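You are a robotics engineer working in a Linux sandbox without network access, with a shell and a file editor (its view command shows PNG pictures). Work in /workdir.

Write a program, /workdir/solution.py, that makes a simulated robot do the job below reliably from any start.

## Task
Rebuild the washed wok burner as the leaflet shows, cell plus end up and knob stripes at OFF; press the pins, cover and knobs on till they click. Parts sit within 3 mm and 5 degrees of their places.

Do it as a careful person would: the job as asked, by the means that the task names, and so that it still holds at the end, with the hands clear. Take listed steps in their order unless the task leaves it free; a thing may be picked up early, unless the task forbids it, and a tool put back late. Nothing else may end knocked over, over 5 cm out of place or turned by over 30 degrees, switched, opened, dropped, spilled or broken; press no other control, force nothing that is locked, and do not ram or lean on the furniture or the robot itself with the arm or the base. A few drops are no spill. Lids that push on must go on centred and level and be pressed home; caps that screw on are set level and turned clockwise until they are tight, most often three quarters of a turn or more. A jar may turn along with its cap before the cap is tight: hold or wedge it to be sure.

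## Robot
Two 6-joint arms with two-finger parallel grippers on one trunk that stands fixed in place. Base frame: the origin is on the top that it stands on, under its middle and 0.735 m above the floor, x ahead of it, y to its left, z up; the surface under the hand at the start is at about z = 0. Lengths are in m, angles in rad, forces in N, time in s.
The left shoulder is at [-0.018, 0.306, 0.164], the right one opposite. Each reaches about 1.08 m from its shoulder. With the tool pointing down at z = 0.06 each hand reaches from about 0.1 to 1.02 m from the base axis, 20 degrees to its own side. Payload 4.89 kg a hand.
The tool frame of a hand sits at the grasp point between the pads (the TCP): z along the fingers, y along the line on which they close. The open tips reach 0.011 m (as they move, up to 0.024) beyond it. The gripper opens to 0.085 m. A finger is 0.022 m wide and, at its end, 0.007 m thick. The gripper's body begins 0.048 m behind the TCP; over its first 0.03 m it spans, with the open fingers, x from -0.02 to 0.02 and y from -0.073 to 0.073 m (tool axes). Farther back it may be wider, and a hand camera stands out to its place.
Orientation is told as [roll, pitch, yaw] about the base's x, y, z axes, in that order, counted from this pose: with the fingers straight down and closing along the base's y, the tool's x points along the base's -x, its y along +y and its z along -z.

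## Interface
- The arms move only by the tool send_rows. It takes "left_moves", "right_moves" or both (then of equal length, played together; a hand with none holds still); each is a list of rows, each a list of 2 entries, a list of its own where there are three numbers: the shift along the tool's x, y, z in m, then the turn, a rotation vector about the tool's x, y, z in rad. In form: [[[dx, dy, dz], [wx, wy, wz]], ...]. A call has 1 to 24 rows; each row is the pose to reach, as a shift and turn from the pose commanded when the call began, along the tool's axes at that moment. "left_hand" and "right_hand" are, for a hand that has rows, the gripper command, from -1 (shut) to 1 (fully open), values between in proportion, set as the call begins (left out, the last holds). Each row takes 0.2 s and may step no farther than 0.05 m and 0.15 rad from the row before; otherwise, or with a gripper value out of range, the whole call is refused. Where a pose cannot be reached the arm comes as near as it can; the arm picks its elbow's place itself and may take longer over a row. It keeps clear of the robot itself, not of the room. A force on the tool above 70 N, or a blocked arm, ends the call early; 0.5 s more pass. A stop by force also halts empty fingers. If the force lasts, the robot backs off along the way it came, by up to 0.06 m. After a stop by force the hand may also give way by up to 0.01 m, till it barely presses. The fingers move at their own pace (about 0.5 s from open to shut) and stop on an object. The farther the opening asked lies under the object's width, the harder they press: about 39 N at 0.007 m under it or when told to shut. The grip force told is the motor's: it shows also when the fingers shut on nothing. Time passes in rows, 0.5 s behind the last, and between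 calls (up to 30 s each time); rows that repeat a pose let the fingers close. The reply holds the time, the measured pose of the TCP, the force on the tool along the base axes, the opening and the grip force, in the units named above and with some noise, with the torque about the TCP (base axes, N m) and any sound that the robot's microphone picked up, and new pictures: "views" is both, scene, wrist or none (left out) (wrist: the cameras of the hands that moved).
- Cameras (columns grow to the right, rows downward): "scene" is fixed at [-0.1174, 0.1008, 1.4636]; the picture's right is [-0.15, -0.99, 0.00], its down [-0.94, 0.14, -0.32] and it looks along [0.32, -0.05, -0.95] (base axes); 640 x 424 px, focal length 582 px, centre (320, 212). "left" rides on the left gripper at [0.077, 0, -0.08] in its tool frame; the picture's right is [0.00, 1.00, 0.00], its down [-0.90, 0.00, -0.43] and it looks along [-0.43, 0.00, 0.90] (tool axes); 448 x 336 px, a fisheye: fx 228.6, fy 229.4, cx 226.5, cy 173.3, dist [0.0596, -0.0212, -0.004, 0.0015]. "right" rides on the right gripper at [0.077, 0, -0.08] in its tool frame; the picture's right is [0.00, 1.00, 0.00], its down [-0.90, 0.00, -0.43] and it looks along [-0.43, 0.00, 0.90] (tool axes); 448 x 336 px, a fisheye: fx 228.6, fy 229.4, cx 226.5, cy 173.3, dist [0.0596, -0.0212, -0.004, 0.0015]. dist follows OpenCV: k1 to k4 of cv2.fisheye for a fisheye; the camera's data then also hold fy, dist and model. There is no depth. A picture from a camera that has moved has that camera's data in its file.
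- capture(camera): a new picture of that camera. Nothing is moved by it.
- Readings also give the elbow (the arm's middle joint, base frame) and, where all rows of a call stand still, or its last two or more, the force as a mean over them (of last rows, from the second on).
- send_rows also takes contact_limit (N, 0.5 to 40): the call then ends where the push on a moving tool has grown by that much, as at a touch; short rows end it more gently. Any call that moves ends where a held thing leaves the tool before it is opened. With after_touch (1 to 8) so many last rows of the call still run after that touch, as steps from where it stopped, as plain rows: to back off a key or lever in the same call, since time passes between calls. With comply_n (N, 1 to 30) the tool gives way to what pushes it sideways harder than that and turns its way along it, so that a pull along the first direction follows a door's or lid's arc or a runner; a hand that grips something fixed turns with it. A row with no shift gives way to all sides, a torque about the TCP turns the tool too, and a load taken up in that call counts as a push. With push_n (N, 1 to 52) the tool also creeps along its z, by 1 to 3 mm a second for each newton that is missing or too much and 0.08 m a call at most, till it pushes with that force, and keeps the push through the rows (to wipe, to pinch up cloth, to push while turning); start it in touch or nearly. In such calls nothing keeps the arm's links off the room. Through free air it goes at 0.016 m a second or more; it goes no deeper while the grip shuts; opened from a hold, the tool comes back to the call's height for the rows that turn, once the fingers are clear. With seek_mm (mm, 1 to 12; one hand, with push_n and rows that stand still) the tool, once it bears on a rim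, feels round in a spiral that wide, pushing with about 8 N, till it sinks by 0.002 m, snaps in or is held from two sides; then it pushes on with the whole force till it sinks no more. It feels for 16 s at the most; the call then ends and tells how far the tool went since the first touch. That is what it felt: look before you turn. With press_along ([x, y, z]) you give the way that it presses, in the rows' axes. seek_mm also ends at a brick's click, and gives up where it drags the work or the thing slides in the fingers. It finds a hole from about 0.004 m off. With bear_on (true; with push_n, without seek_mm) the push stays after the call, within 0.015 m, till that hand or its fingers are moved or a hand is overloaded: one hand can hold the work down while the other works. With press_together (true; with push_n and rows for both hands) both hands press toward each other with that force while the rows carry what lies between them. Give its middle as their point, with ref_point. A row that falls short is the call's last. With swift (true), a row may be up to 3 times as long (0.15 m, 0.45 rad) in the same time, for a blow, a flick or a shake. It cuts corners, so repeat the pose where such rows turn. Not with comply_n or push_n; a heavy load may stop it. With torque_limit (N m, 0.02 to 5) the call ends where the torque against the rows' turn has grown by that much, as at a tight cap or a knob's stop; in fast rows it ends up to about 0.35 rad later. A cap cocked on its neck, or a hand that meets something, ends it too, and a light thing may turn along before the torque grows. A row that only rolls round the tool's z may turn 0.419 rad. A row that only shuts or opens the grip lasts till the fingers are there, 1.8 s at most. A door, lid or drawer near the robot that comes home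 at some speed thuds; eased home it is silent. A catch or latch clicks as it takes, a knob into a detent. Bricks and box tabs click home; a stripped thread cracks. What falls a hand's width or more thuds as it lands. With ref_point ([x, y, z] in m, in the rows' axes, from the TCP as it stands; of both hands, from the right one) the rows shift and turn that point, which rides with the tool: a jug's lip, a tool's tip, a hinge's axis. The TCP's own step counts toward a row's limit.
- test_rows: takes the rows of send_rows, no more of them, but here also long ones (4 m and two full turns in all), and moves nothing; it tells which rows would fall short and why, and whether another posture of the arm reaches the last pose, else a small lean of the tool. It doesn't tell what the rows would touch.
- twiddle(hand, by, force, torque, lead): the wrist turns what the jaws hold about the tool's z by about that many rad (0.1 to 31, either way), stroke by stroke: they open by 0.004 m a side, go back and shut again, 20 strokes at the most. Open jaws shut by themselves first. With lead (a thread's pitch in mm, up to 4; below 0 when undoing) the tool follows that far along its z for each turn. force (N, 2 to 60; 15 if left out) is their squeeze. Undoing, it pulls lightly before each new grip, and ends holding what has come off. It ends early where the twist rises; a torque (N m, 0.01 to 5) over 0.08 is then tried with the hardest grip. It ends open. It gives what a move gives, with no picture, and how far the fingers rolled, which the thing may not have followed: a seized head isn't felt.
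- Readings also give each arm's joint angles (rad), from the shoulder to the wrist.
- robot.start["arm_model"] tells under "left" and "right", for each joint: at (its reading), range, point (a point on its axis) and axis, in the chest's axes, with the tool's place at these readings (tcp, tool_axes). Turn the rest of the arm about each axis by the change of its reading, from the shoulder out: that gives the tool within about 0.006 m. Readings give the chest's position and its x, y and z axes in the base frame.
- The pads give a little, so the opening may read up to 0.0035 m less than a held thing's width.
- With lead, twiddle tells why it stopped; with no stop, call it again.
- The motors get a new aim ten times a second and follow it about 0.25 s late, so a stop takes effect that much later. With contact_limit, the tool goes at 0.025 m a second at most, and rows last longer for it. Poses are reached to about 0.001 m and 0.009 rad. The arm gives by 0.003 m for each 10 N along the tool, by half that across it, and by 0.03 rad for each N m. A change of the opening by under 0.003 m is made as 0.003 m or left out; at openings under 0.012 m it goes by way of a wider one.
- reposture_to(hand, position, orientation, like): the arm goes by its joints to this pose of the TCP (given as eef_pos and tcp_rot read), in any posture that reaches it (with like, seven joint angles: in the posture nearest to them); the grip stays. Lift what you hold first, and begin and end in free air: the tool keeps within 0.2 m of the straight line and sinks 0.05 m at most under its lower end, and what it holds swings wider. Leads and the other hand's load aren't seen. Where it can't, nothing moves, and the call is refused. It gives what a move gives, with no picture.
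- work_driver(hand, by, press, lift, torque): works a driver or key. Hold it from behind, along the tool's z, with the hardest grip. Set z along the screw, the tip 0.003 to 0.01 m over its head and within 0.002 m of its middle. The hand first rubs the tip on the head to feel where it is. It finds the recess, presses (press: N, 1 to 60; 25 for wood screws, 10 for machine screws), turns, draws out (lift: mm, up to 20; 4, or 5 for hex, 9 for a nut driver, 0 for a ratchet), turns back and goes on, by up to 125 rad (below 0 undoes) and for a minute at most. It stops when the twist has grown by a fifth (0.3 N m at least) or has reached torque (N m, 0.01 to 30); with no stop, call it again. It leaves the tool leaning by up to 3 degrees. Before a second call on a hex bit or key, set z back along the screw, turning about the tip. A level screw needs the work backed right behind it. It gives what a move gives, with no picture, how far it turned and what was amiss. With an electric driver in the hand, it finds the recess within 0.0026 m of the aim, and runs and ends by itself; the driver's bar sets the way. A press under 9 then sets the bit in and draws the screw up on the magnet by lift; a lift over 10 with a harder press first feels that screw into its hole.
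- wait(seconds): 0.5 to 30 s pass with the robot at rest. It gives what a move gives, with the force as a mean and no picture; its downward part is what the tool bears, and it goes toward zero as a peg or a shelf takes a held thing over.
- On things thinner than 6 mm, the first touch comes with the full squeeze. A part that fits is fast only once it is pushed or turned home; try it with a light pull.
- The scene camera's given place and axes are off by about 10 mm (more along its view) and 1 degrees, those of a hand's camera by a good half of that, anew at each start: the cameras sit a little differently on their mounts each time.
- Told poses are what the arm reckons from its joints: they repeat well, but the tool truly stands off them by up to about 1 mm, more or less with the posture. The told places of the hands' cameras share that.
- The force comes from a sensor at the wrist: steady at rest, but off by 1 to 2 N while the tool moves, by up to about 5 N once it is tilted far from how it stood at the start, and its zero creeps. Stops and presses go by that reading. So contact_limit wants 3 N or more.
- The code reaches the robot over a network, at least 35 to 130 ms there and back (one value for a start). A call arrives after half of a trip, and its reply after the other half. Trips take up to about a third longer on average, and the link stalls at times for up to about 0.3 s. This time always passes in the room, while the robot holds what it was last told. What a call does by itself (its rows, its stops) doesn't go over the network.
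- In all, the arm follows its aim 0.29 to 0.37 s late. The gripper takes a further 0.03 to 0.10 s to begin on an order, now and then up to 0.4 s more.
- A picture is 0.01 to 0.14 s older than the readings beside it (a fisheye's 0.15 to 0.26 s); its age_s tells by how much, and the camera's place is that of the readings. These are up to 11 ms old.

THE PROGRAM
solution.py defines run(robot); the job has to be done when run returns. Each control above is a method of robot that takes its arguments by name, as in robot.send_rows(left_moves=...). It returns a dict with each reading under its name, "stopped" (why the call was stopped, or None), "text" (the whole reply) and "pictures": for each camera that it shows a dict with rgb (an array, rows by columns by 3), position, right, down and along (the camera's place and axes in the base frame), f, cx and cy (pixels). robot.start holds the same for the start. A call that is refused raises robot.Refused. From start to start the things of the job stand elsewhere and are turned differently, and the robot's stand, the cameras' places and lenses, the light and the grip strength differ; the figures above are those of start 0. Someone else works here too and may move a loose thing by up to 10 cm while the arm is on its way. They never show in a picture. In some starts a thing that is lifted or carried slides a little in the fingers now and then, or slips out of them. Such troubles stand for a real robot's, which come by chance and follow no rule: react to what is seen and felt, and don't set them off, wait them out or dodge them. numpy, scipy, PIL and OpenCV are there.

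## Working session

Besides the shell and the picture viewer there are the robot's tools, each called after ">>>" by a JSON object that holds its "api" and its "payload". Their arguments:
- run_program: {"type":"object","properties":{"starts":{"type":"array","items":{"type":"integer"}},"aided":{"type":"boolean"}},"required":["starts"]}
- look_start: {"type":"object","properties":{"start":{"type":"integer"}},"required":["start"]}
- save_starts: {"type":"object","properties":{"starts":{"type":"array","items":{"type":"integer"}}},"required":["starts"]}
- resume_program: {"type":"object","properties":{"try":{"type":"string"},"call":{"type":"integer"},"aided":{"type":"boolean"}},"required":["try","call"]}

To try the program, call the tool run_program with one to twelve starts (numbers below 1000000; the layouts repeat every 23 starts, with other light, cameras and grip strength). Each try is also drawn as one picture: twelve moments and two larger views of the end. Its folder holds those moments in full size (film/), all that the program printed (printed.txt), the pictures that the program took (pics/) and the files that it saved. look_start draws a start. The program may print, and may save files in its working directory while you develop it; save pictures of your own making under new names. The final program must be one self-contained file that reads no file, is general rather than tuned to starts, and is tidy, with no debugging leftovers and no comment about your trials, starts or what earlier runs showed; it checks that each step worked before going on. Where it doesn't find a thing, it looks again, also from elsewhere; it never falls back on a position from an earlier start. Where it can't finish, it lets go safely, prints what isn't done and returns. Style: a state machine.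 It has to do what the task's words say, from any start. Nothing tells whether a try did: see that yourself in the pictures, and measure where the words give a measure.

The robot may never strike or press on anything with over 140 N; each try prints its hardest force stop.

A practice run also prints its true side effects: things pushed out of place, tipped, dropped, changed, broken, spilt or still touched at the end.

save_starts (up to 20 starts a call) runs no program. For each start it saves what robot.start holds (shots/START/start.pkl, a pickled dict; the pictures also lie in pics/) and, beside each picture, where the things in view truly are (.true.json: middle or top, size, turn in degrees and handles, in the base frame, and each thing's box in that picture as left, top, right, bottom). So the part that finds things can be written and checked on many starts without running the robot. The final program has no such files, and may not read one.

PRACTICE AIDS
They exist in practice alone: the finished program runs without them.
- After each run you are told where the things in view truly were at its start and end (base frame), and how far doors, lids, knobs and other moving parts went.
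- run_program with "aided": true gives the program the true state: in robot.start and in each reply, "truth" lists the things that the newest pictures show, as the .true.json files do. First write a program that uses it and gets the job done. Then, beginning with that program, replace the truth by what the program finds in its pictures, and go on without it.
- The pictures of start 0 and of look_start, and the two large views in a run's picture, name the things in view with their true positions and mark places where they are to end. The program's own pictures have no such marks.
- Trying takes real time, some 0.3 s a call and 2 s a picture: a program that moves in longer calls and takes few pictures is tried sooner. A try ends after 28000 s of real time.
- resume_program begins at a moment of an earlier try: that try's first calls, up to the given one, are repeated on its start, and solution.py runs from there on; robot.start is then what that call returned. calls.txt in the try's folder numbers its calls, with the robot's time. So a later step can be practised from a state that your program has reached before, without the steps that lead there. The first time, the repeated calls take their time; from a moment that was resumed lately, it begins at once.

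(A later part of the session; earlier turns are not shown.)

```bash
cd /workdir; python3 -c "
import json,glob
for i in range(26):
    seen={}
    for c in ['scene','left','right']:
        try: t=json.load(open(f'shots/{i}/pics/000_{c}.true.json'))
        except Exception as e: continue
        for th in t['things']:
            seen[(th['name'],tuple(th['centre']))]=th
    print('--',i)
    arms=[]
    for (n,c),th in seen.items():
        if 'arm' in n: arms.append((c[:2],th['yaw'])); continue
        print('  ',n,c,th['yaw'],th['tilt'],th['foot_top_z'], th['size'] if i<2 else '', {k:v for k,v in th.items() if k not in ('name','centre','size','yaw','tilt','foot_top_z','box')} or '')
    print('   arms',arms)
"
```

```text
-- 0
   wok burner case (0.292, 0.069, 0.05) -95.0 0 [0.0, 0.1] [0.27, 0.32, 0.1] 
   blue drip pan (0.42, 0.346, 0.01) -92.0 0 [0.0, 0.02] [0.212, 0.212, 0.02] 
   burner head (0.196, 0.298, 0.022) -72.0 0 [0.0, 0.044] [0.1, 0.1, 0.044] 
   brass flame ring (0.227, 0.469, 0.008) -112.0 0 [0.0, 0.016] [0.104, 0.104, 0.016] 
   brass centre burner (0.238, -0.278, 0.019) -62.0 0 [0.008, 0.03] [0.04, 0.04, 0.022] 
   red cell (0.328, -0.295, 0.039) -90.0 0 [0.008, 0.069] [0.033, 0.033, 0.061] 
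   chrome bezel (0.238, -0.14, 0.02) -90.0 0 [0.015, 0.024] [0.048, 0.048, 0.009] 
   chrome bezel (0.238, -0.212, 0.02) -90.0 0 [0.015, 0.024] [0.048, 0.048, 0.009] 
   cell cover (0.628, -0.156, 0.011) -20.0 0 [0.0, 0.021] [0.043, 0.043, 0.021] 
   white spark pin (0.186, -0.42, 0.022) -110.0 0 [0.0, 0.043] [0.012, 0.012, 0.043] 
   black gas knob (0.104, -0.144, 0.012) -15.0 0 [0.0, 0.024] [0.038, 0.038, 0.024] 
   arms [((0.414, -0.144), 0.0), ((0.414, -0.192), 0.0), ((0.414, -0.24), 0.0), ((0.414, -0.288), 0.0), ((0.414, -0.336), 0.0)]
-- 1
   wok burner case (0.304, 0.161, 0.05) -93.0 0 [0.0, 0.1] [0.27, 0.32, 0.1] 
   blue drip pan (0.428, 0.45, 0.01) -90.0 0 [0.0, 0.02] [0.212, 0.212, 0.02] 
   burner head (0.221, 0.39, 0.022) 22.0 0 [0.0, 0.044] [0.1, 0.1, 0.044] 
   brass flame ring (0.171, 0.562, 0.008) -143.0 0 [0.0, 0.016] [0.104, 0.104, 0.016] 
   brass centre burner (0.349, -0.062, 0.019) -116.0 0 [0.008, 0.03] [0.04, 0.04, 0.022] 
   red cell (0.364, -0.193, 0.039) -91.0 0 [0.008, 0.069] [0.033, 0.033, 0.061] 
   chrome bezel (0.277, -0.036, 0.02) -91.0 0 [0.015, 0.024] [0.048, 0.048, 0.009] 
   chrome bezel (0.276, -0.108, 0.02) -91.0 0 [0.015, 0.024] [0.048, 0.048, 0.009] 
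   cell cover (0.401, -0.346, 0.011) -71.0 0 [0.0, 0.021] [0.043, 0.043, 0.021] 
   white spark pin (0.53, -0.054, 0.022) -50.0 0 [0.0, 0.043] [0.012, 0.012, 0.043] 
   black gas knob (0.227, -0.18, 0.018) -65.0 21 [-0.002, 0.038] [0.038, 0.038, 0.024] 
   arms [((0.453, -0.043), -1.0), ((0.452, -0.091), -1.0), ((0.451, -0.139), -1.0), ((0.45, -0.187), -1.0), ((0.449, -0.235), -1.0)]
-- 2
   wok burner case (0.308, -0.13, 0.05) -96.0 0 [0.0, 0.1]  
   blue drip pan (0.415, 0.175, 0.01) -96.0 0 [0.0, 0.02]  
   burner head (0.186, 0.143, 0.022) -81.0 0 [0.0, 0.044]  
   brass flame ring (0.186, 0.3, 0.008) -24.0 0 [0.0, 0.016]  
   brass centre burner (0.31, -0.363, 0.019) -112.0 0 [0.008, 0.03]  
   red cell (0.328, -0.495, 0.039) -90.0 0 [0.008, 0.069]  
   chrome bezel (0.238, -0.34, 0.02) -90.0 0 [0.015, 0.024]  
   chrome bezel (0.238, -0.412, 0.02) -90.0 0 [0.015, 0.024]  
   cell cover (0.595, -0.555, 0.011) -85.0 0 [0.0, 0.021]  
   white spark pin (0.298, -0.538, 0.03) -152.0 0 [0.008, 0.051]  
   black gas knob (0.238, -0.48, 0.02) -55.0 0 [0.008, 0.032]  
   arms [((0.414, -0.344), 0.0), ((0.414, -0.392), 0.0), ((0.414, -0.44), 0.0), ((0.414, -0.488), 0.0), ((0.414, -0.536), 0.0)]
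-- 3
   wok burner case (0.307, -0.034, 0.05) 91.0 0 [0.0, 0.1]  
   blue drip pan (0.409, 0.282, 0.01) -90.0 0 [0.0, 0.02]  
   burner head (0.214, 0.189, 0.022) 52.0 0 [0.0, 0.044]  
   brass flame ring (0.03, 0.225, 0.008) -177.0 0 [0.0, 0.016]  
   brass centre burner (0.401, -0.332, 0.019) -86.0 0 [0.008, 0.03]  
   red cell (0.395, -0.394, 0.039) -98.0 0 [0.008, 0.069]  
   chrome bezel (0.327, -0.228, 0.02) -98.0 0 [0.015, 0.024]  
   chrome bezel (0.317, -0.299, 0.02) -98.0 0 [0.015, 0.024]  
   cell cover (0.198, -0.458, 0.011) -106.0 0 [0.0, 0.021]  
   white spark pin (0.563, -0.26, 0.03) 159.0 0 [0.008, 0.051]  
   black gas knob (0.321, -0.399, 0.02) -31.0 0 [0.008, 0.032]  
   arms [((0.5, -0.256), -8.0), ((0.494, -0.303), -8.0), ((0.487, -0.351), -8.0), ((0.481, -0.398), -8.0), ((0.474, -0.446), -8.0)]
-- 4
   wok burner case (0.357, -0.139, 0.05) -90.0 0 [0.0, 0.1]  
   blue drip pan (0.388, 0.21, 0.01) -87.0 0 [0.0, 0.02]  
   burner head (0.179, 0.127, 0.022) 57.0 0 [0.0, 0.044]  
   brass flame ring (0.18, 0.324, 0.008) -173.0 0 [0.0, 0.016]  
   brass centre burner (0.307, -0.415, 0.019) -109.0 0 [0.008, 0.03]  
   red cell (0.328, -0.495, 0.039) -90.0 0 [0.008, 0.069]  
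   chrome bezel (0.238, -0.34, 0.02) -90.0 0 [0.015, 0.024]  
   chrome bezel (0.238, -0.412, 0.02) -90.0 0 [0.015, 0.024]  
   cell cover (0.496, -0.376, 0.016) -7.0 15 [-0.001, 0.032]  
   white spark pin (0.166, -0.554, 0.022) 140.0 0 [0.0, 0.043]  
   black gas knob (0.238, -0.48, 0.02) -55.0 0 [0.008, 0.032]  
   arms [((0.414, -0.344), 0.0), ((0.414, -0.392), 0.0), ((0.414, -0.44), 0.0), ((0.414, -0.488), 0.0), ((0.414, -0.536), 0.0)]
-- 5
   wok burner case (0.353, -0.035, 0.05) -90.0 0 [0.0, 0.1]  
   blue drip pan (0.395, 0.222, 0.01) -90.0 0 [0.0, 0.02]  
   burner head (0.095, 0.141, 0.022) 119.0 0 [0.0, 0.044]  
   brass flame ring (0.172, 0.315, 0.008) 109.0 0 [0.0, 0.016]  
   brass centre burner (0.328, -0.345, 0.019) -90.0 0 [0.008, 0.03]  
   red cell (0.328, -0.395, 0.039) -90.0 0 [0.008, 0.069]  
   chrome bezel (0.238, -0.24, 0.02) -90.0 0 [0.015, 0.024]  
   chrome bezel (0.238, -0.312, 0.02) -90.0 0 [0.015, 0.024]  
   cell cover (0.305, -0.219, 0.019) 151.0 0 [0.008, 0.029]  
   white spark pin (0.477, -0.379, 0.03) 0.0 0 [0.008, 0.051]  
   black gas knob (0.238, -0.38, 0.02) -55.0 0 [0.008, 0.032]  
   arms [((0.414, -0.244), 0.0), ((0.414, -0.292), 0.0), ((0.414, -0.34), 0.0), ((0.414, -0.388), 0.0), ((0.414, -0.436), 0.0)]
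-- 6
   wok burner case (0.297, 0.066, 0.05) -94.0 0 [0.0, 0.1]  
   blue drip pan (0.428, 0.35, 0.01) -90.0 0 [0.0, 0.02]  
   burner head (0.173, 0.288, 0.022) -101.0 0 [0.0, 0.044]  
   brass flame ring (0.225, 0.493, 0.008) -60.0 0 [0.0, 0.016]  
   brass centre burner (0.27, -0.219, 0.019) -66.0 0 [0.008, 0.03]  
   red cell (0.28, -0.293, 0.039) -92.0 0 [0.008, 0.069]  
   chrome bezel (0.196, -0.135, 0.02) -92.0 0 [0.015, 0.024]  
   chrome bezel (0.193, -0.207, 0.02) -92.0 0 [0.015, 0.024]  
   cell cover (0.513, -0.395, 0.011) 115.0 0 [0.0, 0.021]  
   white spark pin (0.518, -0.155, 0.022) -176.0 0 [0.0, 0.043]  
   black gas knob (0.191, -0.275, 0.02) -57.0 0 [0.008, 0.032]  
   arms [((0.371, -0.145), -2.0), ((0.37, -0.193), -2.0), ((0.368, -0.241), -2.0), ((0.367, -0.289), -2.0), ((0.365, -0.337), -2.0)]
-- 7
   wok burner case (0.357, 0.061, 0.05) -89.0 0 [0.0, 0.1]  
   blue drip pan (0.421, 0.361, 0.01) -90.0 0 [0.0, 0.02]  
   burner head (0.216, 0.359, 0.022) 31.0 0 [0.0, 0.044]  
   brass flame ring (0.278, 0.575, 0.008) -70.0 0 [0.0, 0.016]  
   brass centre burner (0.333, -0.259, 0.019) -94.0 0 [0.008, 0.03]  
   red cell (0.329, -0.309, 0.039) -94.0 0 [0.008, 0.069]  
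   chrome bezel (0.251, -0.148, 0.02) -94.0 0 [0.015, 0.024]  
   chrome bezel (0.246, -0.22, 0.02) -94.0 0 [0.015, 0.024]  
   cell cover (0.274, -0.36, 0.019) 176.0 0 [0.008, 0.029]  
   white spark pin (0.326, -0.367, 0.03) -7.0 0 [0.008, 0.051]  
   black gas knob (0.241, -0.287, 0.02) -59.0 0 [0.008, 0.032]  
   arms [((0.426, -0.165), -4.0), ((0.423, -0.213), -4.0), ((0.419, -0.261), -4.0), ((0.416, -0.309), -4.0), ((0.412, -0.356), -4.0)]
-- 8
   wok burner case (0.352, 0.163, 0.05) -96.0 0 [0.0, 0.1]  
   blue drip pan (0.419, 0.475, 0.01) -86.0 0 [0.0, 0.02]  
   burner head (0.231, 0.387, 0.022) -96.0 0 [0.0, 0.044]  
   brass flame ring (0.202, 0.576, 0.008) 45.0 0 [0.0, 0.016]  
   brass centre burner (0.328, -0.145, 0.019) -90.0 0 [0.008, 0.03]  
   red cell (0.328, -0.195, 0.039) -90.0 0 [0.008, 0.069]  
   chrome bezel (0.238, -0.04, 0.02) -90.0 0 [0.015, 0.024]  
   chrome bezel (0.238, -0.112, 0.02) -90.0 0 [0.015, 0.024]  
   cell cover (0.538, -0.076, 0.011) -176.0 0 [0.0, 0.021]  
   white spark pin (0.187, -0.285, 0.022) 30.0 0 [0.0, 0.043]  
   black gas knob (0.238, -0.18, 0.02) -55.0 0 [0.008, 0.032]  
   arms [((0.414, -0.044), 0.0), ((0.414, -0.092), 0.0), ((0.414, -0.14), 0.0), ((0.414, -0.188), 0.0), ((0.414, -0.236), 0.0)]
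-- 9
   wok burner case (0.327, 0.067, 0.05) -85.0 0 [0.0, 0.1]  
   blue drip pan (0.428, 0.35, 0.01) -90.0 0 [0.0, 0.02]  
   burner head (0.17, 0.303, 0.022) 109.0 0 [0.0, 0.044]  
   brass centre burner (0.324, -0.239, 0.019) -89.0 0 [0.008, 0.03]  
   red cell (0.325, -0.289, 0.039) -89.0 0 [0.008, 0.069]  
   chrome bezel (0.233, -0.135, 0.02) -89.0 0 [0.015, 0.024]  
   chrome bezel (0.234, -0.207, 0.02) -89.0 0 [0.015, 0.024]  
   cell cover (0.375, -0.476, 0.011) 123.0 0 [0.0, 0.021]  
   white spark pin (0.494, -0.105, 0.022) 5.0 0 [0.0, 0.043]  
   black gas knob (0.243, -0.315, 0.02) 25.0 0 [0.008, 0.032]  
   copper flame sensor (0.502, -0.336, 0.022) 127.0 0 [0.0, 0.043]  
   arms [((0.409, -0.137), 1.0), ((0.41, -0.185), 1.0), ((0.41, -0.233), 1.0), ((0.411, -0.281), 1.0), ((0.412, -0.329), 1.0)]
-- 10
   wok burner case (0.33, 0.101, 0.05) -90.0 0 [0.0, 0.1]  
   blue drip pan (0.374, 0.396, 0.01) -92.0 0 [0.0, 0.02]  
   burner head (0.183, 0.336, 0.022) 94.0 0 [0.0, 0.044]  
   brass flame ring (0.193, 0.535, 0.008) -177.0 0 [0.0, 0.016]  
   brass centre burner (0.337, -0.197, 0.019) -89.0 0 [0.008, 0.03]  
   red cell (0.337, -0.247, 0.039) -89.0 0 [0.008, 0.069]  
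   chrome bezel (0.246, -0.093, 0.02) -89.0 0 [0.015, 0.024]  
   chrome bezel (0.246, -0.165, 0.02) -89.0 0 [0.015, 0.024]  
   cell cover (0.095, -0.055, 0.011) 162.0 0 [0.0, 0.021]  
   white spark pin (0.345, -0.37, 0.022) 37.0 0 [0.0, 0.043]  
   black gas knob (0.278, -0.234, 0.02) 80.0 0 [0.008, 0.032]  
   arms [((0.422, -0.095), 1.0), ((0.422, -0.143), 1.0), ((0.423, -0.191), 1.0), ((0.423, -0.239), 1.0), ((0.424, -0.287), 1.0)]
-- 11
   wok burner case (0.351, 0.175, 0.05) -88.0 0 [0.0, 0.1]  
   blue drip pan (0.428, 0.45, 0.01) -90.0 0 [0.0, 0.02]  
   burner head (0.242, 0.394, 0.022) 5.0 0 [0.0, 0.044]  
   brass flame ring (0.239, 0.565, 0.008) -91.0 0 [0.0, 0.016]  
   brass centre burner (0.328, -0.145, 0.019) -90.0 0 [0.008, 0.03]  
   red cell (0.328, -0.195, 0.039) -90.0 0 [0.008, 0.069]  
   chrome bezel (0.238, -0.04, 0.02) -90.0 0 [0.015, 0.024]  
   chrome bezel (0.238, -0.112, 0.02) -90.0 0 [0.015, 0.024]  
   cell cover (0.633, 0.085, 0.011) -144.0 0 [0.0, 0.021]  
   white spark pin (0.379, -0.264, 0.03) 168.0 0 [0.008, 0.051]  
   black gas knob (0.393, -0.338, 0.012) 178.0 0 [0.0, 0.024]  
   arms [((0.414, -0.044), 0.0), ((0.414, -0.092), 0.0), ((0.414, -0.14), 0.0), ((0.414, -0.188), 0.0), ((0.414, -0.236), 0.0)]
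-- 12
   wok burner case (0.34, 0.059, 0.05) -91.0 0 [0.0, 0.1]  
   blue drip pan (0.42, 0.348, 0.01) -93.0 0 [0.0, 0.02]  
   burner head (0.192, 0.285, 0.022) 2.0 0 [0.0, 0.044]  
   brass flame ring (0.224, 0.463, 0.008) -165.0 0 [0.0, 0.016]  
   brass centre burner (0.328, -0.245, 0.019) -90.0 0 [0.008, 0.03]  
   red cell (0.328, -0.295, 0.039) -90.0 0 [0.008, 0.069]  
   chrome bezel (0.238, -0.14, 0.02) -90.0 0 [0.015, 0.024]  
   chrome bezel (0.238, -0.212, 0.02) -90.0 0 [0.015, 0.024]  
   cell cover (0.043, -0.216, 0.011) -13.0 0 [0.0, 0.021]  
   white spark pin (0.323, -0.366, 0.03) 142.0 0 [0.008, 0.051]  
   black gas knob (0.254, -0.298, 0.02) 180.0 0 [0.008, 0.032]  
   arms [((0.414, -0.144), 0.0), ((0.414, -0.192), 0.0), ((0.414, -0.24), 0.0), ((0.414, -0.288), 0.0), ((0.414, -0.336), 0.0)]
-- 13
   wok burner case (0.33, 0.166, 0.05) -94.0 0 [0.0, 0.1]  
   blue drip pan (0.417, 0.489, 0.01) -91.0 0 [0.0, 0.02]  
   burner head (0.233, 0.389, 0.022) -98.0 0 [0.0, 0.044]  
   brass flame ring (0.148, 0.574, 0.008) 68.0 0 [0.0, 0.016]  
   brass centre burner (0.328, -0.145, 0.019) -90.0 0 [0.008, 0.03]  
   red cell (0.328, -0.195, 0.039) -90.0 0 [0.008, 0.069]  
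   chrome bezel (0.238, -0.04, 0.02) -90.0 0 [0.015, 0.024]  
   chrome bezel (0.238, -0.112, 0.02) -90.0 0 [0.015, 0.024]  
   cell cover (0.467, -0.371, 0.011) 158.0 0 [0.0, 0.021]  
   white spark pin (0.419, -0.284, 0.022) 20.0 0 [0.0, 0.043]  
   black gas knob (0.238, -0.18, 0.02) -55.0 0 [0.008, 0.032]  
   arms [((0.414, -0.044), 0.0), ((0.414, -0.092), 0.0), ((0.414, -0.14), 0.0), ((0.414, -0.188), 0.0), ((0.414, -0.236), 0.0)]
-- 14
   wok burner case (0.344, 0.17, 0.05) -86.0 0 [0.0, 0.1]  
   blue drip pan (0.412, 0.484, 0.01) -88.0 0 [0.0, 0.02]  
   burner head (0.23, 0.423, 0.022) -92.0 0 [0.0, 0.044]  
   brass flame ring (0.169, 0.611, 0.008) -126.0 0 [0.0, 0.016]  
   brass centre burner (0.349, -0.145, 0.019) -92.0 0 [0.008, 0.03]  
   red cell (0.337, -0.205, 0.039) 128.0 0 [0.008, 0.069]  
   chrome bezel (0.264, -0.037, 0.02) -92.0 0 [0.015, 0.024]  
   chrome bezel (0.261, -0.109, 0.02) -92.0 0 [0.015, 0.024]  
   cell cover (0.406, -0.366, 0.011) 109.0 0 [0.0, 0.021]  
   white spark pin (0.502, -0.062, 0.03) -99.0 0 [0.008, 0.051]  
   black gas knob (0.27, -0.184, 0.02) 52.0 0 [0.008, 0.032]  
   arms [((0.439, -0.048), -2.0), ((0.437, -0.096), -2.0), ((0.435, -0.144), -2.0), ((0.434, -0.192), -2.0), ((0.432, -0.24), -2.0)]
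-- 15
   wok burner case (0.34, -0.145, 0.05) -91.0 0 [0.0, 0.1]  
   blue drip pan (0.38, 0.173, 0.01) -100.0 0 [0.0, 0.02]  
   burner head (0.134, 0.112, 0.022) -140.0 0 [0.0, 0.044]  
   brass flame ring (0.177, 0.295, 0.008) 89.0 0 [0.0, 0.016]  
   brass centre burner (0.302, -0.452, 0.019) 84.0 0 [0.008, 0.03]  
   red cell (0.316, -0.521, 0.039) -93.0 0 [0.008, 0.069]  
   chrome bezel (0.235, -0.361, 0.02) -93.0 0 [0.015, 0.024]  
   chrome bezel (0.231, -0.433, 0.02) -93.0 0 [0.015, 0.024]  
   cell cover (0.63, -0.32, 0.011) -110.0 0 [0.0, 0.021]  
   white spark pin (0.15, -0.548, 0.022) 37.0 0 [0.0, 0.043]  
   black gas knob (0.227, -0.501, 0.02) -58.0 0 [0.008, 0.032]  
   arms [((0.411, -0.375), -3.0), ((0.408, -0.423), -3.0), ((0.405, -0.471), -3.0), ((0.402, -0.519), -3.0), ((0.399, -0.567), -3.0)]
-- 16
   wok burner case (0.351, 0.171, 0.05) -89.0 0 [0.0, 0.1]  
   blue drip pan (0.428, 0.45, 0.01) -90.0 0 [0.0, 0.02]  
   burner head (0.215, 0.39, 0.022) -69.0 0 [0.0, 0.044]  
   brass flame ring (0.231, 0.559, 0.008) -35.0 0 [0.0, 0.016]  
   brass centre burner (0.231, -0.085, 0.019) 97.0 0 [0.008, 0.03]  
   red cell (0.247, -0.212, 0.039) -94.0 0 [0.008, 0.069]  
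   chrome bezel (0.169, -0.051, 0.02) -94.0 0 [0.015, 0.024]  
   chrome bezel (0.163, -0.123, 0.02) -94.0 0 [0.015, 0.024]  
   cell cover (0.43, -0.051, 0.015) -149.0 13 [-0.002, 0.032]  
   white spark pin (0.483, -0.299, 0.022) 20.0 0 [0.0, 0.043]  
   black gas knob (0.158, -0.19, 0.02) -59.0 0 [0.008, 0.032]  
   arms [((0.344, -0.068), -4.0), ((0.34, -0.116), -4.0), ((0.337, -0.164), -4.0), ((0.333, -0.212), -4.0), ((0.329, -0.26), -4.0)]
-- 17
   wok burner case (0.351, 0.101, 0.05) -91.0 0 [0.0, 0.1]  
   blue drip pan (0.399, 0.386, 0.01) -95.0 0 [0.0, 0.02]  
   burner head (0.106, 0.223, 0.022) -80.0 0 [0.0, 0.044]  
   brass flame ring (0.179, 0.513, 0.008) 178.0 0 [0.0, 0.016]  
   brass centre burner (0.302, -0.167, 0.019) 11.0 0 [0.008, 0.03]  
   red cell (0.329, -0.241, 0.039) -90.0 0 [0.008, 0.069]  
   chrome bezel (0.238, -0.086, 0.02) -90.0 0 [0.015, 0.024]  
   chrome bezel (0.239, -0.158, 0.02) -90.0 0 [0.015, 0.024]  
   cell cover (0.593, -0.291, 0.011) -180.0 0 [0.0, 0.021]  
   white spark pin (0.368, -0.347, 0.022) 149.0 0 [0.0, 0.043]  
   black gas knob (0.187, -0.218, 0.017) -15.0 17 [-0.001, 0.035]  
   arms [((0.414, -0.09), 0.0), ((0.415, -0.138), 0.0), ((0.415, -0.186), 0.0), ((0.415, -0.234), 0.0), ((0.415, -0.282), 0.0)]
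-- 18
   wok burner case (0.305, 0.063, 0.05) -84.0 0 [0.0, 0.1]  
   blue drip pan (0.428, 0.35, 0.01) -90.0 0 [0.0, 0.02]  
   burner head (0.163, 0.296, 0.022) 9.0 0 [0.0, 0.044]  
   brass flame ring (0.233, 0.501, 0.008) -156.0 0 [0.0, 0.016]  
   brass centre burner (0.328, -0.245, 0.019) -90.0 0 [0.008, 0.03]  
   red cell (0.328, -0.295, 0.039) -90.0 0 [0.008, 0.069]  
   chrome bezel (0.238, -0.14, 0.02) -90.0 0 [0.015, 0.024]  
   chrome bezel (0.238, -0.212, 0.02) -90.0 0 [0.015, 0.024]  
   cell cover (0.065, -0.262, 0.011) -24.0 0 [0.0, 0.021]  
   white spark pin (0.25, -0.35, 0.03) 6.0 0 [0.008, 0.051]  
   black gas knob (0.238, -0.28, 0.02) -55.0 0 [0.008, 0.032]  
   arms [((0.414, -0.144), 0.0), ((0.414, -0.192), 0.0), ((0.414, -0.24), 0.0), ((0.414, -0.288), 0.0), ((0.414, -0.336), 0.0)]
-- 19
   wok burner case (0.338, 0.062, 0.05) -95.0 0 [0.0, 0.1]  
   blue drip pan (0.411, 0.343, 0.01) -92.0 0 [0.0, 0.02]  
   burner head (0.21, 0.329, 0.022) -114.0 0 [0.0, 0.044]  
   brass flame ring (0.306, 0.536, 0.008) -7.0 0 [0.0, 0.016]  
   brass centre burner (0.33, -0.222, 0.019) -17.0 0 [0.008, 0.03]  
   red cell (0.328, -0.295, 0.039) -90.0 0 [0.008, 0.069]  
   chrome bezel (0.238, -0.14, 0.02) -90.0 0 [0.015, 0.024]  
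   chrome bezel (0.238, -0.212, 0.02) -90.0 0 [0.015, 0.024]  
   cell cover (0.534, -0.183, 0.011) 68.0 0 [0.0, 0.021]  
   white spark pin (0.16, -0.241, 0.022) 8.0 0 [0.0, 0.043]  
   black gas knob (0.238, -0.28, 0.02) -55.0 0 [0.008, 0.032]  
   arms [((0.414, -0.144), 0.0), ((0.414, -0.192), 0.0), ((0.414, -0.24), 0.0), ((0.414, -0.288), 0.0), ((0.414, -0.336), 0.0)]
-- 20
   wok burner case (0.346, -0.136, 0.05) -87.0 0 [0.0, 0.1]  
   blue drip pan (0.424, 0.163, 0.01) -90.0 0 [0.0, 0.02]  
   burner head (0.242, 0.085, 0.022) -89.0 0 [0.0, 0.044]  
   brass flame ring (0.084, 0.14, 0.008) -106.0 0 [0.0, 0.016]  
   brass centre burner (0.351, -0.447, 0.019) -90.0 0 [0.008, 0.03]  
   red cell (0.351, -0.497, 0.039) -90.0 0 [0.008, 0.069]  
   chrome bezel (0.261, -0.342, 0.02) -90.0 0 [0.015, 0.024]  
   chrome bezel (0.261, -0.414, 0.02) -90.0 0 [0.015, 0.024]  
   cell cover (0.401, -0.585, 0.017) 18.0 18 [-0.002, 0.035]  
   white spark pin (0.215, -0.548, 0.022) 178.0 0 [0.0, 0.043]  
   black gas knob (0.261, -0.482, 0.02) -55.0 0 [0.008, 0.032]  
   arms [((0.437, -0.346), 0.0), ((0.437, -0.394), 0.0), ((0.437, -0.442), 0.0), ((0.437, -0.49), 0.0), ((0.437, -0.538), 0.0)]
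-- 21
   wok burner case (0.327, -0.143, 0.05) -94.0 0 [0.0, 0.1]  
   blue drip pan (0.385, 0.148, 0.01) -86.0 0 [0.0, 0.02]  
   burner head (0.169, 0.134, 0.022) -100.0 0 [0.0, 0.044]  
   brass flame ring (0.261, 0.356, 0.008) 136.0 0 [0.0, 0.016]  
   brass centre burner (0.328, -0.445, 0.019) -90.0 0 [0.008, 0.03]  
   red cell (0.328, -0.495, 0.039) -90.0 0 [0.008, 0.069]  
   chrome bezel (0.238, -0.34, 0.02) -90.0 0 [0.015, 0.024]  
   chrome bezel (0.238, -0.412, 0.02) -90.0 0 [0.015, 0.024]  
   cell cover (0.448, -0.591, 0.015) 170.0 13 [-0.001, 0.031]  
   white spark pin (0.395, -0.621, 0.022) -156.0 0 [0.0, 0.043]  
   black gas knob (0.238, -0.48, 0.02) -55.0 0 [0.008, 0.032]  
   arms [((0.414, -0.344), 0.0), ((0.414, -0.392), 0.0), ((0.414, -0.44), 0.0), ((0.414, -0.488), 0.0), ((0.414, -0.536), 0.0)]
-- 22
   wok burner case (0.307, -0.118, 0.05) -90.0 0 [0.0, 0.1]  
   blue drip pan (0.419, 0.142, 0.01) 178.0 0 [0.0, 0.02]  
   burner head (0.215, 0.086, 0.022) -87.0 0 [0.0, 0.044]  
   brass flame ring (0.111, 0.22, 0.008) -6.0 0 [0.0, 0.016]  
   brass centre burner (0.328, -0.445, 0.019) -90.0 0 [0.008, 0.03]  
   red cell (0.328, -0.495, 0.039) -90.0 0 [0.008, 0.069]  
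   chrome bezel (0.238, -0.34, 0.02) -90.0 0 [0.015, 0.024]  
   chrome bezel (0.238, -0.412, 0.02) -90.0 0 [0.015, 0.024]  
   cell cover (0.379, -0.644, 0.011) -123.0 0 [0.0, 0.021]  
   white spark pin (0.45, -0.313, 0.019) -78.0 52 [0.0, 0.038]  
   black gas knob (0.254, -0.479, 0.02) -39.0 0 [0.008, 0.032]  
   arms [((0.414, -0.344), 0.0), ((0.414, -0.392), 0.0), ((0.414, -0.44), 0.0), ((0.414, -0.488), 0.0), ((0.414, -0.536), 0.0)]
-- 23
   wok burner case (0.292, 0.069, 0.05) -95.0 0 [0.0, 0.1]  
   blue drip pan (0.42, 0.346, 0.01) -92.0 0 [0.0, 0.02]  
   burner head (0.196, 0.298, 0.022) -72.0 0 [0.0, 0.044]  
   brass flame ring (0.227, 0.469, 0.008) -112.0 0 [0.0, 0.016]  
   brass centre burner (0.238, -0.278, 0.019) -62.0 0 [0.008, 0.03]  
   red cell (0.328, -0.295, 0.039) -90.0 0 [0.008, 0.069]  
   chrome bezel (0.238, -0.14, 0.02) -90.0 0 [0.015, 0.024]  
   chrome bezel (0.238, -0.212, 0.02) -90.0 0 [0.015, 0.024]  
   cell cover (0.628, -0.156, 0.011) -20.0 0 [0.0, 0.021]  
   white spark pin (0.186, -0.42, 0.022) -110.0 0 [0.0, 0.043]  
   black gas knob (0.104, -0.144, 0.012) -15.0 0 [0.0, 0.024]  
   arms [((0.414, -0.144), 0.0), ((0.414, -0.192), 0.0), ((0.414, -0.24), 0.0), ((0.414, -0.288), 0.0), ((0.414, -0.336), 0.0)]
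-- 24
   wok burner case (0.304, 0.161, 0.05) -93.0 0 [0.0, 0.1]  
   blue drip pan (0.428, 0.45, 0.01) -90.0 0 [0.0, 0.02]  
   burner head (0.221, 0.39, 0.022) 22.0 0 [0.0, 0.044]  
   brass flame ring (0.171, 0.562, 0.008) -143.0 0 [0.0, 0.016]  
   brass centre burner (0.349, -0.062, 0.019) -116.0 0 [0.008, 0.03]  
   red cell (0.364, -0.193, 0.039) -91.0 0 [0.008, 0.069]  
   chrome bezel (0.277, -0.036, 0.02) -91.0 0 [0.015, 0.024]  
   chrome bezel (0.276, -0.108, 0.02) -91.0 0 [0.015, 0.024]  
   cell cover (0.401, -0.345, 0.011) -71.0 0 [0.0, 0.021]  
   white spark pin (0.53, -0.053, 0.022) -50.0 0 [0.0, 0.043]  
   black gas knob (0.227, -0.18, 0.018) -65.0 21 [-0.002, 0.038]  
   arms [((0.453, -0.043), -1.0), ((0.452, -0.091), -1.0), ((0.451, -0.139), -1.0), ((0.45, -0.187), -1.0), ((0.449, -0.235), -1.0)]
-- 25
   wok burner case (0.308, -0.13, 0.05) -96.0 0 [0.0, 0.1]  
   blue drip pan (0.415, 0.175, 0.01) -96.0 0 [0.0, 0.02]  
   burner head (0.186, 0.143, 0.022) -81.0 0 [0.0, 0.044]  
   brass flame ring (0.186, 0.3, 0.008) -24.0 0 [0.0, 0.016]  
   brass centre burner (0.31, -0.363, 0.019) -112.0 0 [0.008, 0.03]  
   red cell (0.328, -0.495, 0.039) -90.0 0 [0.008, 0.069]  
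   chrome bezel (0.238, -0.34, 0.02) -90.0 0 [0.015, 0.024]  
   chrome bezel (0.238, -0.412, 0.02) -90.0 0 [0.015, 0.024]  
   cell cover (0.595, -0.555, 0.011) -85.0 0 [0.0, 0.021]  
   white spark pin (0.298, -0.538, 0.03) -152.0 0 [0.008, 0.051]  
   black gas knob (0.238, -0.48, 0.02) -55.0 0 [0.008, 0.032]  
   arms [((0.414, -0.344), 0.0), ((0.414, -0.392), 0.0), ((0.414, -0.44), 0.0), ((0.414, -0.488), 0.0), ((0.414, -0.536), 0.0)]
```

```bash
mkdir -p /workdir/dev; cd /workdir; cat > dev/base.py <<'EOF'
import math, pickle, json
import numpy as np, cv2
from scipy.spatial.transform import Rotation as Rot

R_DOWN = np.diag([-1.0, 1.0, -1.0])
def rot_of(rpy): return Rot.from_euler('xyz', rpy).as_matrix() @ R_DOWN
def rpy_of(R): return Rot.from_matrix(R @ R_DOWN).as_euler('xyz')
def down(yaw, pitch=0.0, roll=0.0): return rot_of([roll, pitch, yaw])

class Bot:
    def __init__(s, robot):
        s.r = robot; s.last = robot.start; s.n = 0
    def pose(s, h):
        return np.array(s.last[h+'_eef_pos']), rot_of(s.last[h+'_tcp_rot'])
    def rows(s, h, way, step=0.045, turn=0.14):
        p0, R0 = s.pose(h); rows = []; p, R = p0, R0
        for q, Q in way:
            q = np.array(q, float)
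            rv = Rot.from_matrix(R.T @ Q).as_rotvec()
            n = max(1, int(math.ceil(max(np.linalg.norm(q-p)/step, np.linalg.norm(rv)/turn))))
            for i in range(1, n+1):
                pi = p + (q-p)*i/n; Ri = R @ Rot.from_rotvec(rv*i/n).as_matrix()
                rows.append((pi, Ri))
            p, R = q, Q
        return rows
    def go(s, h, p, R, grip=None, step=0.045, hold=1, **kw):
        rows = s.rows(h, [(p, R)], step)
        rows += [rows[-1]]*hold
        while rows:
            part, rows = rows[:24], rows[24:]
            p0, R0 = s.pose(h)
            mv = [[(R0.T@(a-p0)).tolist(), Rot.from_matrix(R0.T@B).as_rotvec().tolist()] for a, B in part]
            args = {h+'_moves': mv}
            if grip is not None: args[h+'_hand'] = grip
            args.update(kw)
            s.last = s.r.send_rows(**args)
            if s.last['stopped']:
                print('STOP', s.last['stopped']); break
        return s.last
    def shot(s, h, tag=''):
        r = s.r.capture(camera=h)
        pic = r['pictures'][h]
        s.n += 1
        pickle.dump({'pic': pic, 'pose': s.pose(h), 'hand': h, 'truth': r.get('truth'), 'reply': {k:v for k,v in r.items() if k!='pictures'}}, open(f'shot_{s.n:03d}{tag}.pkl', 'wb'))
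        return pic
EOF
python3 -c "
import pickle, numpy as np
s=pickle.load(open('shots/0/start.pkl','rb')); p=s['pictures']['scene']
def bp(u,v,z):
    d=p['along']+p['right']*(u-320)/p['f']+p['down']*(v-212)/p['f']
    return p['position']+d*(z-p['position'][2])/d[2]
for uv in [(95,181),(253,163),(33,130),(521,73),(30,420),(345,345)]: print(uv,bp(*uv,0))
for z in (0.15,0.2,0.25,0.3): print(bp(62,83,z))
"
```

```text
(95, 181) [5.50881528e-01 6.14320742e-01 2.22044605e-16]
(253, 163) [0.53947807 0.18634354 0.        ]
(33, 130) [0.73058084 0.78088549 0.        ]
(521, 73) [ 0.70422179 -0.61028748  0.        ]
(30, 420) [-0.03858488  0.7830515   0.        ]
(345, 345) [0.02136262 0.01755967 0.        ]
[0.7682465  0.63824611 0.15      ]
[0.73453584 0.61778912 0.2       ]
[0.70082518 0.59733213 0.25      ]
[0.66711452 0.57687514 0.3       ]
```

```bash
cd /workdir; cat >> dev/base.py <<'EOF'
CAM_P = np.array([0.077, 0, -0.08]); CAM_A = np.array([-0.43, 0, 0.903]); CAM_D = np.array([-0.903, 0, -0.43])
def view_pose(target, dist, R, lift=0.0):
    a = CAM_A*math.cos(lift) - CAM_D*math.sin(lift)
    return np.array(target) - R @ (CAM_P + a*dist)
EOF
cat > dev/m1.py <<'EOF'
def run(robot):
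    b = Bot(robot)
    R = down(0, -0.7)
    b.go('left', [0.40, 0.2, 0.30], down(0))
    b.go('left', [0.40, 0.4, 0.28], R)
    b.go('left', view_pose([0.61, 0.40, 0.14], 0.27, R, 0.15), R, hold=2); b.shot('left')
    for z, x in ((0.21, 0.645), (0.13, 0.605), (0.06, 0.57)):
        for y in (0.55, 0.45, 0.35, 0.25):
            p = view_pose([x, y, z], 0.165, R, 0.1)
            if p[2] < 0.075: p[2] = 0.075
            b.go('left', p, R, hold=2); b.shot('left')
    b.go('left', [0.40, 0.3, 0.25], R)
    b.go('left', [0.40, 0.3, 0.25], down(0))
    b.go('left', [0.40, 0.1, 0.25], down(0), hold=2); b.shot('left')
    b.go('left', [0.33, 0.07, 0.16], down(0), hold=2); b.shot('left')
    b.go('left', [0.2, 0.07, 0.16], down(0), hold=2); b.shot('left')
    b.go('left', [0.40, 0.35, 0.16], down(0), hold=2); b.shot('left')
    b.go('left', [0.22, 0.30, 0.10], down(0), hold=2); b.shot('left')
    b.go('left', [0.25, 0.45, 0.10], down(0), hold=2); b.shot('left')
    b.go('left', [0.35, 0.45, 0.30], down(0), hold=2); b.shot('left')
    for p in ([0.40, -0.24, 0.25], [0.42, -0.24, 0.12], [0.33, -0.24, 0.12], [0.24, -0.2, 0.10], [0.14, -0.2, 0.10], [0.2, -0.25, 0.25]):
        b.go('right', p, down(0), hold=2); b.shot('right')
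    print(b.last['text'])
EOF
cat dev/base.py dev/m1.py > solution.py
```

```text
(no output)
```

>>> {"api": "run_program", "payload": {"starts": [0], "aided": true}}

```text
start 0: the program ran to its end; ended at 58 s after 56 calls; force stops 0; side effects: none; picture: runs/004_start0/film.png
truly, at the start (base frame, m): wok burner case middle [0.292, 0.069, 0.05], turned -95.0 degrees; blue drip pan middle [0.42, 0.346, 0.01], turned -92.0 degrees; burner head middle [0.196, 0.298, 0.022], turned -72.0 degrees; brass flame ring middle [0.227, 0.469, 0.008], turned -112.0 degrees; brass centre burner middle [0.238, -0.278, 0.019], turned -62.0 degrees; red cell middle [0.328, -0.295, 0.039], turned -90.0 degrees; wok support arm middle [0.414, -0.144, 0.04], turned 0.0 degrees; wok support arm middle [0.414, -0.192, 0.04], turned 0.0 degrees; wok support arm middle [0.414, -0.24, 0.04], turned 0.0 degrees; wok support arm middle [0.414, -0.288, 0.04], turned 0.0 degrees; wok support arm middle [0.414, -0.336, 0.04], turned 0.0 degrees; chrome bezel middle [0.238, -0.14, 0.02], turned -90.0 degrees; chrome bezel middle [0.238, -0.212, 0.02], turned -90.0 degrees; cell cover middle [0.628, -0.156, 0.011], turned -20.0 degrees; white spark pin middle [0.186, -0.42, 0.022], turned -110.0 degrees; black gas knob middle [0.104, -0.144, 0.012], turned -15.0 degrees
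truly, at the end (base frame, m): wok burner case middle [0.292, 0.069, 0.05], turned -95.0 degrees; blue drip pan middle [0.42, 0.346, 0.01], turned -92.0 degrees; burner head middle [0.196, 0.298, 0.022], turned -72.0 degrees; brass flame ring middle [0.227, 0.469, 0.008], turned -112.0 degrees; brass centre burner middle [0.238, -0.278, 0.019], turned -62.0 degrees; red cell middle [0.328, -0.295, 0.039], turned -90.0 degrees; wok support arm middle [0.414, -0.144, 0.04], turned 0.0 degrees; wok support arm middle [0.414, -0.192, 0.04], turned 0.0 degrees; wok support arm middle [0.414, -0.24, 0.04], turned 0.0 degrees; wok support arm middle [0.414, -0.288, 0.04], turned 0.0 degrees; wok support arm middle [0.414, -0.336, 0.04], turned 0.0 degrees; chrome bezel middle [0.238, -0.14, 0.02], turned -90.0 degrees; chrome bezel middle [0.238, -0.212, 0.02], turned -90.0 degrees; cell cover middle [0.628, -0.156, 0.011], turned -20.0 degrees; white spark pin middle [0.186, -0.42, 0.022], turned -110.0 degrees; black gas knob middle [0.104, -0.144, 0.012], turned -15.0 degrees
t: 57.5
left_eef_pos: [0.3496, 0.449, 0.3006]
left_tcp_rot: [0.003, -0.004, -0.005]
left_wrist_force: [0.1, -0.5, -0.4]
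left_mean force: [-0.01, -0.71, -0.33]
left_wrist_torque: [0.08, 0.03, -0.01]
left_width: 0.0851
left_grip_force: 0.0
left_joint angles: [-0.578, -0.583, 0.0, 2.094, 1.517, 1.571, -0.585]
left_elbow: [-0.1318, 0.2861, 0.519]
right_eef_pos: [0.1991, -0.2491, 0.2504]
right_tcp_rot: [-0.004, -0.002, 0.002]
right_wrist_force: [0.2, 0.2, -0.1]
right_mean force: [-0.16, -0.32, 0.4]
right_wrist_torque: [-0.05, 0.03, -0.03]
right_width: 0.0851
right_grip_force: 0.1
right_joint angles: [0.239, -0.833, 0.0, 2.295, 1.464, 1.574, 0.237]
right_elbow: [-0.247, -0.4869, 0.4499]
right joints allow a turn about the tool's z of: [2.793, -3.316]
chest position: [0.0, -0.0001, 0.164]
chest axes: [[1.0, 0.0, 0.0], [0.0, 1.0, 0.0], [0.0, 0.0, 1.0]]
```

```bash
cd /workdir; ls runs/004_start0 runs/004_start0/*/ | head -120; cat runs/004_start0/calls.txt | head; cat > dev/mont.py <<'EOF'
import sys, pickle, cv2, numpy as np, glob
def load(f):
    return pickle.load(open(f,'rb'))
if __name__=='__main__':
    d, out, cols, sc = sys.argv[1], sys.argv[2], int(sys.argv[3]), float(sys.argv[4])
    ims=[]
    for n in sys.argv[5:]:
        f=glob.glob(f'{d}/**/shot_{int(n):03d}*.pkl',recursive=True)[0]
        im=load(f)['pic']['rgb'][:,:,::-1]
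        im=cv2.resize(cv2.rotate(im,cv2.ROTATE_180),None,fx=sc,fy=sc,interpolation=cv2.INTER_CUBIC)
        cv2.putText(im,n,(5,20),0,0.7,(0,255,255),2)
        ims.append(im)
    while len(ims)%cols: ims.append(np.zeros_like(ims[0]))
    cv2.imwrite(out,np.vstack([np.hstack(ims[i:i+cols]) for i in range(0,len(ims),cols)]))
EOF
python3 dev/mont.py runs/004_start0 pics/a.png 1 3 1; python3 dev/mont.py runs/004_start0 pics/b.png 2 2 2 3 4 5
```

```text
runs/004_start0:
calls.txt
film
film.png
pics
printed.txt
shot_001.pkl
shot_002.pkl
shot_003.pkl
shot_004.pkl
shot_005.pkl
shot_006.pkl
shot_007.pkl
shot_008.pkl
shot_009.pkl
shot_010.pkl
shot_011.pkl
shot_012.pkl
shot_013.pkl
shot_014.pkl
shot_015.pkl
shot_016.pkl
shot_017.pkl
shot_018.pkl
shot_019.pkl
shot_020.pkl
shot_021.pkl
shot_022.pkl
shot_023.pkl
shot_024.pkl
shot_025.pkl
shot_026.pkl
solution.py

runs/004_start0/film/:
00_0s.png
01_6s.png
02_11s.png
03_17s.png
04_24s.png
05_29s.png
06_35s.png
07_41s.png
08_46s.png
09_52s.png
10_57s.png
11_58s.png

runs/004_start0/pics/:
000_left.json
000_left.png
000_right.json
000_right.png
000_scene.json
000_scene.png
005_left.json
005_left.png
007_left.json
007_left.png
009_left.json
009_left.png
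012_left.json
012_left.png
014_left.json
014_left.png
016_left.json
016_left.png
019_left.json
019_left.png
021_left.json
021_left.png
023_left.json
023_left.png
026_left.json
026_left.png
028_left.json
028_left.png
030_left.json
030_left.png
033_left.json
033_left.png
038_left.json
038_left.png
040_left.json
040_left.png
042_left.json
042_left.png
045_left.json
045_left.png
047_left.json
047_left.png
049_left.json
049_left.png
051_left.json
051_left.png
054_right.json
054_right.png
056_right.json
056_right.png
059_right.json
059_right.png
061_right.json
061_right.png
063_right.json
063_right.png
066_right.json
066_right.png
1 2.1 s send_rows
2 4.2 s send_rows
3 5.8 s send_rows
4 5.9 s capture
5 8.0 s send_rows
6 8.0 s capture
7 9.7 s send_rows
8 9.8 s capture
9 11.4 s send_rows
10 11.5 s capture
```

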